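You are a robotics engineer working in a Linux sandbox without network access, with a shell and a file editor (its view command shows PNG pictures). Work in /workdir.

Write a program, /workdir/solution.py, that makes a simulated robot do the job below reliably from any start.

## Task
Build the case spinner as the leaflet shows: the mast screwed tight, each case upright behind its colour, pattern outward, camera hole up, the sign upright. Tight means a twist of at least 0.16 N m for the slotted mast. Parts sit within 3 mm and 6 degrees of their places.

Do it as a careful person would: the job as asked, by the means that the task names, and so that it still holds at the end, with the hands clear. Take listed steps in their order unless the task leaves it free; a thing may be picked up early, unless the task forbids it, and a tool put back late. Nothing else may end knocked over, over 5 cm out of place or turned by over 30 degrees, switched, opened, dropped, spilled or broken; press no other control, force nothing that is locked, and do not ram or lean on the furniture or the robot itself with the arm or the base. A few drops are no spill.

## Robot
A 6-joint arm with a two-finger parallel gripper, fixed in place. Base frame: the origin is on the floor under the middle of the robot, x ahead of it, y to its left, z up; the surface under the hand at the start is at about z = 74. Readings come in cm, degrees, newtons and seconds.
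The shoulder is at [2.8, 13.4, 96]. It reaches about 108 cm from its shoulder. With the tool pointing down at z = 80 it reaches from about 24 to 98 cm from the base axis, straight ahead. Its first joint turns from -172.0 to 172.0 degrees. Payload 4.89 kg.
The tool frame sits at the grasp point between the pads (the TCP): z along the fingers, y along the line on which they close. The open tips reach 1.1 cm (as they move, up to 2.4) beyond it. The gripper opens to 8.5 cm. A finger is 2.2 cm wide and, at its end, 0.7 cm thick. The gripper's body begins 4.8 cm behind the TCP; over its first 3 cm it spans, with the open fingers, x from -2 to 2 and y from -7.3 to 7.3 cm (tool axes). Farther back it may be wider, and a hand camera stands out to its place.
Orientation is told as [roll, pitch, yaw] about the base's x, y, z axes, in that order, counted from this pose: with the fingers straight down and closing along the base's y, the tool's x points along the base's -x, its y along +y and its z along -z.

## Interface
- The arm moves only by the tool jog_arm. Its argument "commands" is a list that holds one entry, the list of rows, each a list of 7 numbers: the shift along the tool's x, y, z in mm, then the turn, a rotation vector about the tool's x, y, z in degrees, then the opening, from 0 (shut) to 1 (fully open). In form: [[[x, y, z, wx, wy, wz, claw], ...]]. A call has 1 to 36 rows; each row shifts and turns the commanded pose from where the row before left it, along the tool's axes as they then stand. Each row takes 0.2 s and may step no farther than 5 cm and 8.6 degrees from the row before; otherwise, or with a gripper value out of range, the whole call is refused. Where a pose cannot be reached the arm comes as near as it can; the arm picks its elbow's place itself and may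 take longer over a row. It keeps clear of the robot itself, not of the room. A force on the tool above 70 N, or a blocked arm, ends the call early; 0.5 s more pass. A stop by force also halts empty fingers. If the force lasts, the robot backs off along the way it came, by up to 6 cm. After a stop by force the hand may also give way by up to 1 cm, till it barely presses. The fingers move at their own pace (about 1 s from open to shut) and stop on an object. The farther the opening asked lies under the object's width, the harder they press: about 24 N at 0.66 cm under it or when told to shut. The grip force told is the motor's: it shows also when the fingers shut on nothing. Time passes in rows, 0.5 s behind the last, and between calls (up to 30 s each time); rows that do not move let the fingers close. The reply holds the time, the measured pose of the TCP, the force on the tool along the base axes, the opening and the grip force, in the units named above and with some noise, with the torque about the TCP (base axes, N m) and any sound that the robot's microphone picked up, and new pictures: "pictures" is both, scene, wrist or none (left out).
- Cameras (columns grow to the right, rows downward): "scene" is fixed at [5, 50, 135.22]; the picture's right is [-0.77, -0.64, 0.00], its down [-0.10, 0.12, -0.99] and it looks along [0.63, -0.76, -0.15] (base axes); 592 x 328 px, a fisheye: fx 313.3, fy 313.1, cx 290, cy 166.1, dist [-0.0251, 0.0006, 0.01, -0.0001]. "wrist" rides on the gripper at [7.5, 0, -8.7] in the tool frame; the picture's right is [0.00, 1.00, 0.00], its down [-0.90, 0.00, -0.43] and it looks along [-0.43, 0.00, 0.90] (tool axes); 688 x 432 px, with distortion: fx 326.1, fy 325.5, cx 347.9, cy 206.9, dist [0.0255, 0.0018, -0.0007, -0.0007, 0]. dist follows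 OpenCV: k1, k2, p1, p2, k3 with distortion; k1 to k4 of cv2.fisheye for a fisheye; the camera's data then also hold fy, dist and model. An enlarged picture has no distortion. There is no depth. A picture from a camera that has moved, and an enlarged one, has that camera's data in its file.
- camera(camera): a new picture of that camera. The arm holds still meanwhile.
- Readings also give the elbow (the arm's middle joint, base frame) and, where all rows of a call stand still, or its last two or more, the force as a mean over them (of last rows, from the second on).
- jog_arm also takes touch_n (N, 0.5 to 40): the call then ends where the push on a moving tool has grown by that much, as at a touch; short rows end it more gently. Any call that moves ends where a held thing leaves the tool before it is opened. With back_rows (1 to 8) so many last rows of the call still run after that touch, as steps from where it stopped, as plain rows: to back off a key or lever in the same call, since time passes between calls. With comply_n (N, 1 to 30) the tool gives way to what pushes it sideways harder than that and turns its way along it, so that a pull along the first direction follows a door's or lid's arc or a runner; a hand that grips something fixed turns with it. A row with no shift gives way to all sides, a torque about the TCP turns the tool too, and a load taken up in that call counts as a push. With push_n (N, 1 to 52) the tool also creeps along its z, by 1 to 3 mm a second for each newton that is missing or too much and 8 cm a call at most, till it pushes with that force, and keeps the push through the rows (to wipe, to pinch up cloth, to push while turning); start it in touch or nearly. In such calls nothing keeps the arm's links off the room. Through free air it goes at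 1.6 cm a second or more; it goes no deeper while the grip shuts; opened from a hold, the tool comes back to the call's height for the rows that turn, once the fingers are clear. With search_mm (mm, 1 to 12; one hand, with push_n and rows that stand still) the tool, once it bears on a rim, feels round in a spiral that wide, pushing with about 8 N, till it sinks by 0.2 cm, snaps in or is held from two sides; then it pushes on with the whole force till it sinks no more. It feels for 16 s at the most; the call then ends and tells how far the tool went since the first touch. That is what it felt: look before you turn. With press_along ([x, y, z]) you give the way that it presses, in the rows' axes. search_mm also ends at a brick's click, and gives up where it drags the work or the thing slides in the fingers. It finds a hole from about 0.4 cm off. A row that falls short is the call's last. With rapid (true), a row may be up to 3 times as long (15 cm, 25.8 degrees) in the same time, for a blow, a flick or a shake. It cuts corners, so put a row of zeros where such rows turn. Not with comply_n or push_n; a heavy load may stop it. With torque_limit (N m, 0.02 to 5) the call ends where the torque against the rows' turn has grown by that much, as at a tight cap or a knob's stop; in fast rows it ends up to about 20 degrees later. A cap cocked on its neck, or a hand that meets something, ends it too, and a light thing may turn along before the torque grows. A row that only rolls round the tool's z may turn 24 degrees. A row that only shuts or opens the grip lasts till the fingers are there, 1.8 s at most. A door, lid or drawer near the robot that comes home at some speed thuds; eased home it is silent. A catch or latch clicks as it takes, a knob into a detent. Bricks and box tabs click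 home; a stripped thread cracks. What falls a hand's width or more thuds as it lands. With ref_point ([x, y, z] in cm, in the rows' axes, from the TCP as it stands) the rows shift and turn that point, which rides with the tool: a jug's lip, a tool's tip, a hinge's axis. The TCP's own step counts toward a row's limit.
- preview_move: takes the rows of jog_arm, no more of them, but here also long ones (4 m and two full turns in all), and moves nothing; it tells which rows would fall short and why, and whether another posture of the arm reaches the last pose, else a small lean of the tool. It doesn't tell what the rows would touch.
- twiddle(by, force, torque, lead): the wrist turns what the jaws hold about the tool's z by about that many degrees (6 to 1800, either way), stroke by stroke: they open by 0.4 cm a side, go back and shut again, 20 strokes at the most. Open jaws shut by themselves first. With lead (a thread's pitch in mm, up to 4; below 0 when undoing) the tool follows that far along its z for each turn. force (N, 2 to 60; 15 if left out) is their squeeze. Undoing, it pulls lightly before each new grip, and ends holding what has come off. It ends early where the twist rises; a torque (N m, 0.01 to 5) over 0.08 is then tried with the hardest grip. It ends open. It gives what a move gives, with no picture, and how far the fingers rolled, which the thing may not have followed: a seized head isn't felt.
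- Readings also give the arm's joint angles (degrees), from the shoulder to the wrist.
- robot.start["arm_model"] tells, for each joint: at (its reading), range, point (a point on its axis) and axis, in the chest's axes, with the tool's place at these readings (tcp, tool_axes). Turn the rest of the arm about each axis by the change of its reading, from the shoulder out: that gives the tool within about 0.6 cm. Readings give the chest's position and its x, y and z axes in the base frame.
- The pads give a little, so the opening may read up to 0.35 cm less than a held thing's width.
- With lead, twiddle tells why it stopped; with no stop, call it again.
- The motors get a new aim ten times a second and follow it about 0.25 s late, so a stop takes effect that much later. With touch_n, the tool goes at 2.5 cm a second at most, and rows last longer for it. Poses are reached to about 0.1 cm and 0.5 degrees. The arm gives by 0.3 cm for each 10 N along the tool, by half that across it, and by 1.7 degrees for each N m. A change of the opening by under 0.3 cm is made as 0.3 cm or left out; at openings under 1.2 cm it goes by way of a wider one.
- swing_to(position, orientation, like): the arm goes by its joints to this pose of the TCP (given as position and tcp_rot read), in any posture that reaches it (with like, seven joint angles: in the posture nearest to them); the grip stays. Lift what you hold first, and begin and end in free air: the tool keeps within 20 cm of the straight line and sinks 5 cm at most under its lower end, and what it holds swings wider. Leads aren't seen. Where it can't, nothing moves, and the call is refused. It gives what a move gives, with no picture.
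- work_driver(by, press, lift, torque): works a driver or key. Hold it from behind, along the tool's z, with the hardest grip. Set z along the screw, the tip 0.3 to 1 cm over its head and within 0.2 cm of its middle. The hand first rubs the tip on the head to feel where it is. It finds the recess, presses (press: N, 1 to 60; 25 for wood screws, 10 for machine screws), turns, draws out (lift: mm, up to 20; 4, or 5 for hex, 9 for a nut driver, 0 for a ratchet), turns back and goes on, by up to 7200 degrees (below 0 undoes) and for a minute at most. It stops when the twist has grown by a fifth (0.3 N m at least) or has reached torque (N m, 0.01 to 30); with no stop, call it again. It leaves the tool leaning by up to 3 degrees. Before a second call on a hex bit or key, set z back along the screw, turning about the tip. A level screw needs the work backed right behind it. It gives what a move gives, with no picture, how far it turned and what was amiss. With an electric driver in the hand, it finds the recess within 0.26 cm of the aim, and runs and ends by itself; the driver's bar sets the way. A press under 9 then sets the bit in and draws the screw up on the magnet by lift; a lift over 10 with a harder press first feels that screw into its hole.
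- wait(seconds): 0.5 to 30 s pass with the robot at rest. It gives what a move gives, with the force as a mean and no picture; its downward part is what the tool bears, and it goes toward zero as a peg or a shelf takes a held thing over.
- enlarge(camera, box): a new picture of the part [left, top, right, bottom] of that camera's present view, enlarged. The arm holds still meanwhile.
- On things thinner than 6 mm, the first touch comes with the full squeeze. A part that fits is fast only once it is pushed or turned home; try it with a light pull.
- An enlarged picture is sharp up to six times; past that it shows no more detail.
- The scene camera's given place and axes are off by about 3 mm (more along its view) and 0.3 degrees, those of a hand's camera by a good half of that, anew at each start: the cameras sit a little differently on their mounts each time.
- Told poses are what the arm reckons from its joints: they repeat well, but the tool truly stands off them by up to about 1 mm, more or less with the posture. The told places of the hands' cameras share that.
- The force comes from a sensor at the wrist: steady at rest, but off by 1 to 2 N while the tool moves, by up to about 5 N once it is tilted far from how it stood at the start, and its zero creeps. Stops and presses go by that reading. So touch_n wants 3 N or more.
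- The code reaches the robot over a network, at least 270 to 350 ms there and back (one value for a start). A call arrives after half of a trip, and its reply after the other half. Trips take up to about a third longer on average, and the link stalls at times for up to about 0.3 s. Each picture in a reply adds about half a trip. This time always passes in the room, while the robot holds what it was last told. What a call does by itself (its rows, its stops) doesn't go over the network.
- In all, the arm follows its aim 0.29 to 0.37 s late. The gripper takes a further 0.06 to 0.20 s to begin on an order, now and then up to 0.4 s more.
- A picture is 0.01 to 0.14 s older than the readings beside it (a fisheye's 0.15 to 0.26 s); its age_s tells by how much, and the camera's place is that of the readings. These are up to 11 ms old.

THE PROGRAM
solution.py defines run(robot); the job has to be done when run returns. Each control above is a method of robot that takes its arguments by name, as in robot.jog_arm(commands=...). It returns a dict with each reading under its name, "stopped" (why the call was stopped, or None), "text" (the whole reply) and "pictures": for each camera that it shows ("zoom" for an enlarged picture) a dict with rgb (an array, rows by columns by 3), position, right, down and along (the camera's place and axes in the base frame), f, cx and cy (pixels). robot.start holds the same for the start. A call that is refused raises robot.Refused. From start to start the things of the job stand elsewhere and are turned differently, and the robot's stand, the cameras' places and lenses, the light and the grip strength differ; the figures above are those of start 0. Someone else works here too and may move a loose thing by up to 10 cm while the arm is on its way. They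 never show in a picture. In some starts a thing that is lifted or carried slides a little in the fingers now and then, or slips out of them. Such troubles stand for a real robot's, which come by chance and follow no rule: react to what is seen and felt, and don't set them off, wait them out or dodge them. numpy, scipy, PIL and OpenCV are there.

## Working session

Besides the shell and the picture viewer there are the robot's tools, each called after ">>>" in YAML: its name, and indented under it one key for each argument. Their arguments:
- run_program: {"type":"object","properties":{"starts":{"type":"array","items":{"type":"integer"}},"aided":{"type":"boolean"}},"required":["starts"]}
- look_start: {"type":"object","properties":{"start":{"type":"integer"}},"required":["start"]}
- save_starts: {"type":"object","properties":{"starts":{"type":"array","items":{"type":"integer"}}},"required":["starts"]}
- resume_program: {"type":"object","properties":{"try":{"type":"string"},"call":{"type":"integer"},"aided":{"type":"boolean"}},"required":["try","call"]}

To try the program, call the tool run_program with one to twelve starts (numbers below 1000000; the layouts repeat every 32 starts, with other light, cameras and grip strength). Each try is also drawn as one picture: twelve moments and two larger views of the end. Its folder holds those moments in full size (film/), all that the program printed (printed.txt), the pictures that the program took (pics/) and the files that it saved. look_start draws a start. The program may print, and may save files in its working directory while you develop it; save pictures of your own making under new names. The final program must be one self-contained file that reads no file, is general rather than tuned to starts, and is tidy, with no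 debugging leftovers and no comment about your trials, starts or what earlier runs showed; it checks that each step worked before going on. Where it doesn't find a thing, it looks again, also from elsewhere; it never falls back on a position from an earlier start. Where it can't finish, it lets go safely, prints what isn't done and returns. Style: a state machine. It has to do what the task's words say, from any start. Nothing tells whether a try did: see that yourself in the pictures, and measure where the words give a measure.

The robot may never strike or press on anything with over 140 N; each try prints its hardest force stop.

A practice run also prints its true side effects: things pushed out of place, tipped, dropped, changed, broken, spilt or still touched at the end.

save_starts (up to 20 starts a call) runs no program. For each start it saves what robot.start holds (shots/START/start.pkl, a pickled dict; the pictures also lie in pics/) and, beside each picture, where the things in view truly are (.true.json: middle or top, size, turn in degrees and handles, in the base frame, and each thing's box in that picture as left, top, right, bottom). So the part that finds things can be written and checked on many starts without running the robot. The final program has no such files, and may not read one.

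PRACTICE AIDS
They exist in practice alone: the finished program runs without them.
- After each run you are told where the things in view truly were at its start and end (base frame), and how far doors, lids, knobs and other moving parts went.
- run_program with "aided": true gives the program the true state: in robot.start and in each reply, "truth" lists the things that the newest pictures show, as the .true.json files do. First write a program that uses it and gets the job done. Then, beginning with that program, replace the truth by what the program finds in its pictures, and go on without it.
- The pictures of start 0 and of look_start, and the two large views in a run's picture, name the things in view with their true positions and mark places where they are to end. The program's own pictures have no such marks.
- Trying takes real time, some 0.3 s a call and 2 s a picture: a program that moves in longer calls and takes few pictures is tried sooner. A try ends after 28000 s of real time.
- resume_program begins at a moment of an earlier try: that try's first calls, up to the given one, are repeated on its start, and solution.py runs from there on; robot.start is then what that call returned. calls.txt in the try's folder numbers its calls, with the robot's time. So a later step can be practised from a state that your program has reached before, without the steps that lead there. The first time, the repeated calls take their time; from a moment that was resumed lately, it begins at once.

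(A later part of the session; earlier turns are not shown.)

```bash
cd /workdir && ls -la . src dev tmp && cat build.py && cat src/10_geometry.py src/20_parts.py
```

```text
.:
total 68
drwxr-xr-x  9 agent agent  4096 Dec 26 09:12 .
drwxr-xr-x 22 root  root   4096 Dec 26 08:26 ..
-rw-r--r--  1 agent agent   249 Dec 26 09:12 build.py
drwxr-xr-x  2 agent agent  4096 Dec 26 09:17 dev
drwxr-xr-x  2 agent agent  4096 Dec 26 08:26 pics
drwxr-xr-x 23 agent agent  4096 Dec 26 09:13 runs
drwxr-xr-x 39 agent agent  4096 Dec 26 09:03 shots
-rw-r--r--  1 agent agent 21543 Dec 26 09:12 solution.py
drwxr-xr-x  2 agent agent  4096 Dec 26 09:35 src
drwxr-xr-x  3 agent agent  4096 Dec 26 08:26 start0
drwxr-xr-x  2 agent agent  4096 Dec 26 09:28 tmp

dev:
total 24
drwxr-xr-x 2 agent agent 4096 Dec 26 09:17 .
drwxr-xr-x 9 agent agent 4096 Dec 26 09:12 ..
-rw-r--r-- 1 agent agent 3976 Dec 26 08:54 base.py
-rw-r--r-- 1 agent agent 2514 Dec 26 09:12 collect.py
-rw-r--r-- 1 agent agent 1413 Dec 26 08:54 e1.py
-rw-r--r-- 1 agent agent 1325 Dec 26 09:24 truth.py

src:
total 80
drwxr-xr-x 2 agent agent  4096 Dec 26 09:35 .
drwxr-xr-x 9 agent agent  4096 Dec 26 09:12 ..
-rw-r--r-- 1 agent agent  4600 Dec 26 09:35 10_geometry.py
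-rw-r--r-- 1 agent agent  7914 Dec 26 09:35 20_parts.py
-rw-r--r-- 1 agent agent  9071 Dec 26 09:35 30_hand.py
-rw-r--r-- 1 agent agent 20125 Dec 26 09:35 40_sight.py
-rw-r--r-- 1 agent agent  6155 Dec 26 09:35 50_world.py
-rw-r--r-- 1 agent agent 13189 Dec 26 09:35 60_plan.py

tmp:
total 48584
drwxr-xr-x 2 agent agent     4096 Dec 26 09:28 .
drwxr-xr-x 9 agent agent     4096 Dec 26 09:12 ..
-rw-r--r-- 1 agent agent  1875772 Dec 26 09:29 a.png
-rw-r--r-- 1 agent agent   913435 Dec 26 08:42 b.png
-rw-r--r-- 1 agent agent   896453 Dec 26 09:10 b2.pkl
-rw-r--r-- 1 agent agent  2262768 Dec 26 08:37 c.png
-rw-r--r-- 1 agent agent 31291168 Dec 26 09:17 col.pkl
-rw-r--r-- 1 agent agent     2483 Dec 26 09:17 col.py
-rw-r--r-- 1 agent agent     3275 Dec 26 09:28 common.py
-rw-r--r-- 1 agent agent  1784186 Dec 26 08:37 d.png
-rw-r--r-- 1 agent agent     1361 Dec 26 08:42 g.py
-rw-r--r-- 1 agent agent   894418 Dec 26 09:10 h1.pkl
-rw-r--r-- 1 agent agent   896332 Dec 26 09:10 hold2.pkl
-rw-r--r-- 1 agent agent      698 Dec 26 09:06 k.py
-rw-r--r-- 1 agent agent  3127871 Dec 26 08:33 m0.png
-rw-r--r-- 1 agent agent  3007693 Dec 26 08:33 m1.png
-rw-r--r-- 1 agent agent   896332 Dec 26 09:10 mast3.pkl
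-rw-r--r-- 1 agent agent     3455 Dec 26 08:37 meas.py
-rw-r--r-- 1 agent agent      431 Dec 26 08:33 mont.py
-rw-r--r-- 1 agent agent      742 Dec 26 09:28 o1.txt
-rw-r--r-- 1 agent agent      600 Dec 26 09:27 o2.txt
-rw-r--r-- 1 agent agent      511 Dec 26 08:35 sheet.py
-rw-r--r-- 1 agent agent      580 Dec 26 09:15 sheet2.py
-rw-r--r-- 1 agent agent      919 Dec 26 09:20 t1.py
-rw-r--r-- 1 agent agent      459 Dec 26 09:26 t2.py
-rw-r--r-- 1 agent agent     1026 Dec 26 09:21 t3.py
-rw-r--r-- 1 agent agent     1007 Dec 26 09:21 t4.py
-rw-r--r-- 1 agent agent     2163 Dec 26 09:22 t5.py
-rw-r--r-- 1 agent agent     1725 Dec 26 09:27 t6.py
-rw-r--r-- 1 agent agent      918 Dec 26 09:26 t7.py
-rw-r--r-- 1 agent agent     1163 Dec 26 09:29 t8.py
-rw-r--r-- 1 agent agent      590 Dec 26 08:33 tab.py
-rw-r--r-- 1 agent agent     1384 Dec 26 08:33 tab2.py
-rw-r--r-- 1 agent agent   896852 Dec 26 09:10 wc.pkl
-rw-r--r-- 1 agent agent   896850 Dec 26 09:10 wo.pkl
"""python build.py [extra dev files]: joins src/*.py (and the extras) into solution.py"""
import glob, sys
parts = sorted(glob.glob('/workdir/src/*.py')) + sys.argv[1:]
open('/workdir/solution.py', 'w').write(''.join(open(p).read() for p in parts))
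"""Builds the phone case spinner that the leaflet shows.

The hand camera finds every part by fitting a model of its outline. A planner
picks a grasp that is in reach and clear of the other things both where the
part is taken and where it goes. A state machine takes the leaflet's steps in
their order and checks each one by eye before it goes on.

Lengths are in cm, angles in degrees, poses are 4 x 4 matrices in the base frame.
"""
import functools
import itertools
import math

import cv2
import numpy as np
from scipy.linalg import block_diag
from scipy.spatial import ConvexHull
from scipy.spatial.transform import Rotation

UP = np.array([0.0, 0.0, 1.0])


class Trouble(Exception):
    """A step did not go as planned."""


# --------------------------------------------------------------------------
# Geometry
# --------------------------------------------------------------------------

def pose(axes=None, origin=(0, 0, 0)):
    matrix = np.eye(4)
    if axes is not None:
        matrix[:3, :3] = axes
    matrix[:3, 3] = origin
    return matrix


def shift(x=0.0, y=0.0, z=0.0):
    return pose(None, (x, y, z))


def turn(x=0.0, y=0.0, z=0.0):
    """The turn by a rotation vector."""
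    return pose(cv2.Rodrigues(np.radians([x, y, z]))[0])


def screw(six):
    """The pose of a shift followed by a rotation vector."""
    return shift(*six[:3]) @ turn(*six[3:])


def inverse(matrix):
    return pose(matrix[:3, :3].T, -matrix[:3, :3].T @ matrix[:3, 3])


def carry(matrix, points):
    return np.asarray(points, float) @ matrix[:3, :3].T + matrix[:3, 3]


def rotation_vector(axes):
    return Rotation.from_matrix(axes).as_rotvec(degrees=True)


def unit(vector):
    return vector / np.maximum(np.linalg.norm(vector, axis=-1, keepdims=True), 1e-9)


def angle_between(a, b):
    return math.degrees(math.acos(np.clip(unit(a) @ unit(b), -1, 1)))


def heading(vector):
    return math.degrees(math.atan2(vector[1], vector[0]))


def wrap(angle):
    return (angle + 180.0) % 360.0 - 180.0


def gap(a, b):
    """The distance and the angle between two poses."""
    return (np.linalg.norm(a[:3, 3] - b[:3, 3]),
            np.linalg.norm(rotation_vector(a[:3, :3].T @ b[:3, :3])))


def ramp(value, low, high):
    return np.clip((value - low) / (high - low), 0.0, 1.0)


class Solid:
    """A convex piece of a thing; for clearances it counts as a box or an upright cylinder."""

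    def __init__(self, points, paint=None, is_round=False, is_hard=True):
        points = np.asarray(points, float)
        hull = ConvexHull(points)
        self.points = points[hull.vertices]
        self.planes = np.unique(hull.equations.round(5), axis=0)
        self.centre = (points.max(0) + points.min(0)) / 2
        self.half = (points.max(0) - points.min(0)) / 2
        self.radius = np.linalg.norm(self.half)
        self.paint, self.is_round, self.is_hard = paint, is_round, is_hard

    def distance(self, points):
        beyond = np.abs(points - self.centre)
        if self.is_round:
            beyond = np.stack([np.hypot(beyond[..., 0], beyond[..., 1]), beyond[..., 2]], -1) - self.half[1:]
        else:
            beyond = beyond - self.half
        return np.linalg.norm(np.maximum(beyond, 0), axis=-1) + np.minimum(beyond.max(-1), 0)

    def entry(self, eye, rays):
        """How far along each ray it enters the solid; infinite where it misses."""
        slope = rays @ self.planes[:, :3].T
        slope[np.abs(slope) < 1e-9] = 1e-9
        along = -(self.planes[:, :3] @ eye + self.planes[:, 3]) / slope
        first = np.where(slope < 0, along, -np.inf).max(1)
        last = np.where(slope > 0, along, np.inf).min(1)
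        return np.where((first < last) & (last > 0), first, np.inf)

    def lattice(self, pitch):
        """Points that fill the solid."""
        lines = [np.linspace(-half, half, max(2, math.ceil(2 * half / pitch) + 1)) for half in self.half]
        points = np.array(list(itertools.product(*lines)))
        if self.is_round:
            flat = np.hypot(points[:, 0], points[:, 1])
            points[:, :2] *= np.minimum(1, self.half[0] / np.maximum(flat, 1e-6))[:, None]
        return points + self.centre


def box(x, y, z, paint=None, **options):
    return Solid(list(itertools.product(x, y, z)), paint, **options)


def lathe(profile, paint=None, sides=36, **options):
    """A round solid from (radius, height) pairs."""
    angles = np.linspace(0, 2 * math.pi, sides, endpoint=False)
    points = [(r * math.cos(a), r * math.sin(a), z) for r, z in profile for a in angles]
    return Solid(points, paint, is_round=True, **options)


# --------------------------------------------------------------------------
# The parts. Each has its origin under its middle and z up as it is built in.
# --------------------------------------------------------------------------

TABLE_TOP = 74.0
MAT_THICKNESS = 0.8
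COLOURS = ('blue', 'pink', 'orange', 'green')   # round the disc, counter-clockwise from its x axis
FOOT_TOP, SHOULDER, STUD_TOP = 1.2, 5.7, 7.1
RING_HEIGHT, DISC_PLATE, DISC_HEIGHT = 0.9, 0.5, 2.6
PEG_CIRCLE, PEG_HEIGHT = 5.8, 0.85
HOLDER_FLOOR, HOLDER_FRONT, HOLDER_HEIGHT = 0.9, 3.3, 6.0
CASE_HALF, CASE_HEIGHT = 4.25, 14.9
MAST_HEIGHT, MAST_HEAD, SLOT_DEPTH = 15.8, 2.8, 1.7
THREAD_PITCH, THREAD_LENGTH = 1.25, 0.5
SIGN_HEIGHT = 6.0


class Kind:
    """The shape of a sort of part, the turn about z that leaves it as it was, and the ways it can rest."""

    def __init__(self, name, solids, period=360, rests=None, rack=None, lying_looks=None):
        self.name, self.solids, self.period, self.rack = name, solids, period, rack
        self.lying_looks = lying_looks or solids
        self.corners = np.vstack([solid.points for solid in solids])
        self.centre = (self.corners.max(0) + self.corners.min(0)) / 2
        self.half = self.corners.max(0) - self.centre
        self.radius = np.linalg.norm(self.corners - self.centre, axis=1).max()
        self.body = np.unique(np.vstack([s.lattice(max(0.6, s.radius / 8)) for s in solids if s.is_hard]), axis=0)
        self.rests = {name: self.grounded(attitude) for name, attitude in (rests or {'upright': np.eye(4)}).items()}

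    def looks(self, where):
        """The solids that the camera sees at a pose."""
        return self.solids if abs(where[2, 2]) > 0.7 else self.lying_looks

    def grounded(self, attitude):
        """The pose with this attitude that has the middle over the origin and the lowest point at z = 0."""
        middle = carry(attitude, self.centre)
        return shift(-middle[0], -middle[1], -carry(attitude, self.corners)[:, 2].min()) @ attitude


def disc_solids():
    solids = [lathe([(9.49, 0), (9.49, DISC_PLATE - 0.03)], sides=24),
              lathe([(9.51, DISC_PLATE - 0.03), (9.51, DISC_PLATE - 0.01)], 'white', sides=72, is_hard=False),
              lathe([(1.7, DISC_PLATE), (1.7, DISC_HEIGHT)], sides=16)]
    arc = np.linspace(-1, 1, 17) * math.acos(7.1 / 9.12)
    field = [(9.12 * math.cos(a), 9.12 * math.sin(a), z) for a in arc for z in (DISC_PLATE - 0.01, DISC_PLATE)]
    peg = box((-0.3, 0.3), (-0.3, 0.3), (DISC_PLATE, DISC_PLATE + PEG_HEIGHT)).points
    for side, colour in enumerate(COLOURS):
        solids.append(Solid(carry(turn(z=90 * side), field), colour, is_hard=False))
        solids += [Solid(carry(turn(z=90 * side) @ shift(PEG_CIRCLE, y), peg)) for y in (-3, 3)]
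    return solids


def holder_solids():
    """The tall wall is on the +y side."""
    wall = [(x, y, z) for x in (-4.64, 4.64)
            for y, z in ((0.93, 0), (0.93, HOLDER_HEIGHT), (0.8, HOLDER_HEIGHT), (0.63, HOLDER_HEIGHT - 0.3), (0.63, 0))]
    return [box((-4.64, 4.64), (-0.93, 0.93), (0, HOLDER_FRONT), 'purple'), Solid(wall, 'purple')]


def case_solids(colour):
    """The pattern faces -y and the hollow side +y; the side walls are cut away below the top corners."""
    arc = np.radians([0, 22.5, 45, 67.5, 90])

    def slab(layers, top_end, bottom_end):
        points = []
        for side, (y, inset) in itertools.product((-1, 1), layers):
            x = side * (CASE_HALF - 1.1 + (1.1 - inset) * np.cos(arc))
            rise = (1.1 - inset) * np.sin(arc)
            top = zip(x, CASE_HEIGHT - 1.1 + rise) if top_end is None else [(x[0], top_end[side > 0])]
            bottom = zip(x, 1.1 - rise) if bottom_end is None else [(x[0], bottom_end[side > 0])]
            points += [(a, y, z) for a, z in (*top, *bottom)]
        return Solid(points, colour)

    back = [(-0.58, 0.45), (-0.5, 0.2), (-0.35, 0.06), (-0.15, 0.0)]
    full = back + [(0.4, 0.0), (0.58, 0.08)]
    return [slab(back, None, None), slab(full, None, (12.4, 11.9)), slab(full, (10.4, 8.9), None)]


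def mast_solids():
    """The slot runs along x."""
    neck = MAST_HEIGHT - MAST_HEAD
    return [lathe([(1.6, neck), (1.6, MAST_HEIGHT)], 'black'), lathe([(0.8, 2.4), (0.8, neck)], 'metal', sides=24),
            lathe([(1.1, 0), (1.1, 1.8), (0.8, 2.4)], 'metal', sides=24)]


def mast_gleam():
    """Of a lying mast's polished shaft only the strip that mirrors the lamps stands out."""
    return [mast_solids()[0], lathe([(0.52, 1.8), (0.52, MAST_HEIGHT - MAST_HEAD)], 'white', sides=16),
            lathe([(0.75, 0), (0.75, 1.8)], 'white', sides=16)]


MAT = Kind('mat', [box((-15.5, 15.5), (-40, 40), (MAT_THICKNESS - 0.05, MAT_THICKNESS), 'mat')], 180)
MAT.rests = {'upright': np.eye(4)}
FOOT = Kind('foot', [lathe([(7.6, 0), (7.6, FOOT_TOP - 0.25), (7.52, FOOT_TOP - 0.08), (7.35, FOOT_TOP)], 'black', sides=72),
                     lathe([(0.8, FOOT_TOP), (0.8, SHOULDER - 0.15), (0.65, SHOULDER)], sides=16),
                     lathe([(0.4, SHOULDER), (0.4, STUD_TOP)], sides=12)], 0)
RING = Kind('ring', [lathe([(2.4, 0), (2.4, RING_HEIGHT)], 'yellow')], 0)
COLLAR = Kind('collar', [lathe([(1.5, 0), (1.5, RING_HEIGHT)], 'black')], 0)
DISC = Kind('disc', disc_solids())
MAST = Kind('mast', mast_solids(), 0, {'upright': np.eye(4), 'lying': turn(y=87.8)}, lying_looks=mast_gleam())
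HOLDER = Kind('holder', holder_solids(), 360, {'upright': np.eye(4), 'on its back': turn(x=-90), 'on its front': turn(x=90),
                                               'on its left end': turn(y=-90), 'on its right end': turn(y=90)})
MAST_PEG = Kind('peg', [lathe([(0.33, 0), (0.33, 1.0)], 'wood', sides=16)], 0)
CASE_RACK = Kind('rack', [box((-4.1, 4.1), y, (0, 2.4)) for y in ((-1.5, -0.7), (0.7, 1.5))])
SIGN_RACK = Kind('rack', [box((-4.1, 4.1), y, (0, 1.4)) for y in ((-1.0, -0.3), (0.3, 1.0))])
CASES = {colour: Kind(colour + ' case', case_solids(colour), 360,
                      {'upright': np.eye(4), 'pattern up': turn(x=-90), 'pattern down': turn(x=90)}, CASE_RACK)
         for colour in COLOURS}
SIGN = Kind('sign', [box((-5.5, 5.5), (-0.2, 0.2), (SIGN_HEIGHT - 0.02, SIGN_HEIGHT), 'white', is_hard=False),
                     box((-5.49, 5.49), (-0.19, 0.19), (0, SIGN_HEIGHT - 0.02), 'paper')], 180,
            {'upright': np.eye(4), 'lying': turn(x=90)}, SIGN_RACK)
NEEDED = {FOOT: 1, DISC: 1, **{case: 1 for case in CASES.values()}, SIGN: 1, MAST: 1, HOLDER: 4, RING: 1, COLLAR: 1}


class Thing:
    """A thing in the room, at the pose where it was last seen."""

    def __init__(self, kind, where):
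        self.kind, self.pose = kind, where
        self.base = None        # what it is built in on
        self.is_lost = False    # it is no longer where it was last seen

    @property
    def middle(self):
        return carry(self.pose, self.kind.centre)

    def distance(self, points):
        local = carry(inverse(self.pose), points)
        return np.min([solid.distance(local) for solid in self.kind.solids if solid.is_hard], axis=0)

    @property
    def rest(self):
        """The name of the way of resting that is nearest to its attitude."""
        if self.kind is MAST:
            return 'upright' if self.pose[2, 2] > 0.7 else 'lying'
        return max(self.kind.rests, key=lambda name: self.kind.rests[name][2, :3] @ self.pose[2, :3])

    def levelled(self):
        """The same thing, tilted about its middle to lie exactly as its way of resting has it."""
        if self.kind is MAST and self.rest == 'lying':
            axis = self.pose[:3, 2]
            now, meant = axis, carry(turn(z=heading(axis)), MAST.rests['lying'][:3, 2])
        else:
            now, meant = self.pose[:3, :3] @ self.kind.rests[self.rest][2, :3], UP
        tilt = turn(*unit(np.cross(now, meant)) * angle_between(now, meant))
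        return Thing(self.kind, shift(*self.middle) @ tilt @ shift(*-self.middle) @ self.pose)
```

```bash
cd /workdir && cat src/30_hand.py
```

```text
# --------------------------------------------------------------------------
# The hand and the arm
# --------------------------------------------------------------------------

FULL_OPENING = 8.5
POINTING_DOWN = np.diag([-1.0, 1.0, -1.0])
WRIST_RANGE = 165.0


def tip_reach(width):
    """How far the finger tips stand beyond the TCP at an opening."""
    return math.sqrt(5.715 ** 2 - (width / 2 - 0.49) ** 2) - 3.2


def hand_links(width):
    """The links of both fingers as (one end, other end, radius, half width); the ends are (y, z) in the tool frame."""
    face, tip = width / 2, tip_reach(width)
    swing = math.asin(3.76 / 5.715) - math.asin((face - 0.49) / 5.715) - 0.12
    knuckle = (3.06 + 3.45 * math.cos(swing), -8.34 + 3.45 * math.sin(swing))
    inner, outer = (face + 0.78, tip - 4.49), (face + 2.57, tip - 5.0)
    links = [((face + 0.35, tip - 0.35), (face + 0.35, tip - 3.5), 0.35, 1.1),
             ((face + 0.9, tip - 1.0), (face + 0.9, tip - 4.0), 0.42, 0.85),
             (inner, outer, 0.6, 1.4), (outer, knuckle, 0.65, 1.35),
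             (knuckle, (3.06, -8.34), 0.65, 0.7), (inner, (1.27, -7.7), 0.65, 1.85)]
    return [((side * a[0], a[1]), (side * b[0], b[1]), radius, half) for side in (-1, 1) for a, b, radius, half in links]


@functools.lru_cache(maxsize=256)
def hand_balls(width):
    """Balls (x, y, z, radius) in the tool frame that fill the fingers, the hand's body, the camera and the wrist."""
    balls = []
    for a, b, radius, half in hand_links(width):
        spine = np.linspace(a, b, math.ceil(math.dist(a, b) / radius / 1.3) + 1)
        across = np.linspace(radius - half, half - radius, math.ceil(2 * (half - radius) / radius / 1.3) + 1)
        balls += [(x, y, z, radius) for y, z in spine for x in across]
    balls += [(0, y, -6.4, 1.6) for y in (-1.2, 0, 1.2)] + [(0, y, -8.4, 1.7) for y in (-2.6, -0.9, 0.9, 2.6)]
    balls += [(2.6 * math.cos(a), 2.6 * math.sin(a), -11.4, 1.25) for a in np.arange(12) * math.pi / 6]
    balls += [(0, 0, z, 3.9) for z in (-14, -16, -18, -21)] + [(0, 0, -25, 5.5)]
    balls += [(8.3, 0, -10, 2.0), (6, 0, -11.4, 0.8), (4.6, 0, -12, 0.8)]
    balls += [(-4.4, y, z, 1.3) for y in (-0.6, 0.6) for z in (-9.4, -11.2)]
    return np.array(balls)


def tool_pose(position, yaw, lean=(0.0, 0.0)):
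    """The tool at a yaw, then leant from straight down by a level rotation vector."""
    return shift(*position) @ turn(*lean) @ turn(z=yaw) @ pose(POINTING_DOWN)


class Kinematics:
    """The arm's joints for poses of the tool, in the posture with the elbow up and the wrist down."""

    def __init__(self, start):
        model = start['arm_model']
        points = np.array(model['point']) + start['chest position']
        tcp = np.array(model['tcp']) + start['chest position']
        across = np.array(model['axis'][1])
        shoulder, elbow, wrist = (p - across * ((p - points[0]) @ across) for p in points[[1, 3, 4]])
        bend, roll = np.array(model['axis'][5]), np.array(model['axis'][6])
        self.origin = shoulder
        self.upper, self.fore = math.dist(shoulder, elbow), math.dist(elbow, wrist)
        self.link = abs((points[6] - points[4]) @ bend)
        self.hand = abs((tcp - points[5]) @ roll)
        self.offset = (tcp - roll * self.hand - shoulder) @ across

    def solve(self, tools):
        """For each pose: its reserve of reach, the last joint's angle, and three points on the arm."""
        x_axis, z_axis = tools[:, :3, 0], tools[:, :3, 2]
        centre = tools[:, :3, 3] - self.hand * z_axis - self.origin
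        flat = np.maximum(np.hypot(centre[:, 0], centre[:, 1]), self.offset + 1e-6)
        first = np.arctan2(centre[:, 1], centre[:, 0]) - np.arcsin(self.offset / flat)
        out = np.stack([np.cos(first), np.sin(first), 0 * first], -1)
        across = np.cross(UP, out)
        sideways = (z_axis * across).sum(1)
        link = np.cross(unit(z_axis - across * sideways[:, None]), across)
        wrist = centre - self.offset * across - self.link * link
        span = np.linalg.norm(wrist, axis=1)
        last = np.degrees(np.arctan2(-(x_axis * np.cross(z_axis, link)).sum(1), -(x_axis * link).sum(1)))
        reserve = np.minimum.reduce([self.upper + self.fore - 0.7 - span, span - 22.0, flat - 24.0,
                                     40 * (0.94 - np.abs(sideways)), 20 * ((link * out).sum(1) - 0.1),
                                     WRIST_RANGE - np.abs(last)])
        joints = np.stack([wrist + 4.0 * across, wrist + self.offset * across, wrist - 6.0 * unit(wrist)], 1)
        return reserve, last, joints + self.origin

    def reserve(self, tool):
        return self.solve(tool[None])[0][0]

    def attitude(self, tool):
        """The tool's lean, and its yaw unwrapped so that the last joint stays in its range."""
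        z_axis = tool[:3, 2]
        lean = unit(np.cross(-UP, z_axis)) * angle_between(-UP, z_axis)
        yaw = heading(-(turn(*-lean) @ tool)[:3, 0])
        expected = heading(tool[:3, 3] - self.hand * z_axis - self.origin) - 12 - self.solve(tool[None])[1][0]
        return np.array([lean[0], lean[1], expected + wrap(yaw - expected)])

    def between(self, a, b, stride, swing):
        """Poses on the straight way from a to b, without a, at most a stride and a swing apart; it starts and ends gently."""
        first, last = self.attitude(a), self.attitude(b)
        count = math.ceil(max(math.dist(a[:3, 3], b[:3, 3]) / stride, np.linalg.norm(last - first) / swing))
        steps = [0.35, *[1.0] * max(0, count - 1), 0.5, 0.15] if count > 1 else [1.0]
        poses = []
        for share in np.cumsum(steps) / sum(steps):
            attitude = first + share * (last - first)
            poses.append(tool_pose(a[:3, 3] + share * (b[:3, 3] - a[:3, 3]), attitude[2], attitude[:2]))
        return poses


class Arm:
    """Moves the tool to poses in the base frame, and keeps the last readings."""

    def __init__(self, robot):
        self.robot = robot
        self.reading = robot.start
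        self.kinematics = Kinematics(robot.start)
        self.offset = np.zeros(3)
        self.aim = self.tool
        self.opening = FULL_OPENING

    @property
    def told(self):
        axes = Rotation.from_euler('xyz', self.reading['tcp_rot'], degrees=True).as_matrix()
        return pose(axes @ POINTING_DOWN, self.reading['position'])

    @property
    def tool(self):
        return shift(*self.offset) @ self.told

    @property
    def width(self):
        return self.reading['width']

    @property
    def force(self):
        return np.array(self.reading['wrist_force'])

    def agree_with(self, tool):
        """Counts further moves from where the camera's data put the tool."""
        self.offset = (tool - self.told)[:3, 3]
        self.aim = pose(self.aim[:3, :3], tool[:3, 3])

    def call(self, control, **arguments):
        """Runs a control that moves the tool by itself, and gives its reply's text."""
        self.reading = getattr(self.robot, control)(**arguments)
        self.aim = self.tool
        return self.reading['text']

    def run(self, poses, **options):
        """Goes through poses that lie a row apart; tells why it was stopped, if it was."""
        for first in range(0, len(poses), 36):
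            batch, rows, begin = poses[first:first + 36], [], self.aim
            for before, after in zip([begin] + batch, batch):
                step = inverse(before) @ after
                rows.append([*map(float, 10 * step[:3, 3]), *map(float, rotation_vector(step[:3, :3])),
                             min(1.0, self.opening / FULL_OPENING)])
            self.reading = self.robot.jog_arm(commands=[rows], pictures='none', **options)
            self.aim, text = batch[-1], self.reading['text']
            if "row's line" in text:
                way = unit(self.aim[:3, 3] - begin[:3, 3])
                self.aim = shift(*way * ((self.tool - self.aim)[:3, 3] @ way)) @ self.aim
            distance, angle = gap(self.aim, self.tool)
            is_free = np.linalg.norm(self.force) < 5
            if 'the measured one' in text or distance > 1.5 or (is_free and (distance > 0.45 or angle > 1.2)):
                self.aim = self.tool
            if self.reading['stopped'] or 'stopped in row' in text or 'out of reach' in text:
                return self.reading['stopped'] or text
        return None

    def move(self, *waypoints, stride=4.0, swing=8.0, **options):
        poses, last = [], self.aim
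        for waypoint in waypoints:
            if max(gap(last, waypoint)) > 1e-3:
                poses += self.kinematics.between(last, waypoint, stride, swing) + [waypoint]
            last = waypoint
        return self.run(poses[:-1], **options)

    def feel(self, goal, force, stride=0.4):
        """Goes straight to a pose, but no farther than a touch; tells whether it was stopped."""
        return self.move(goal, stride=stride, swing=2.0, touch_n=force) is not None

    def set_opening(self, width):
        if width != self.opening:
            self.opening = width
            self.run([self.aim])
```

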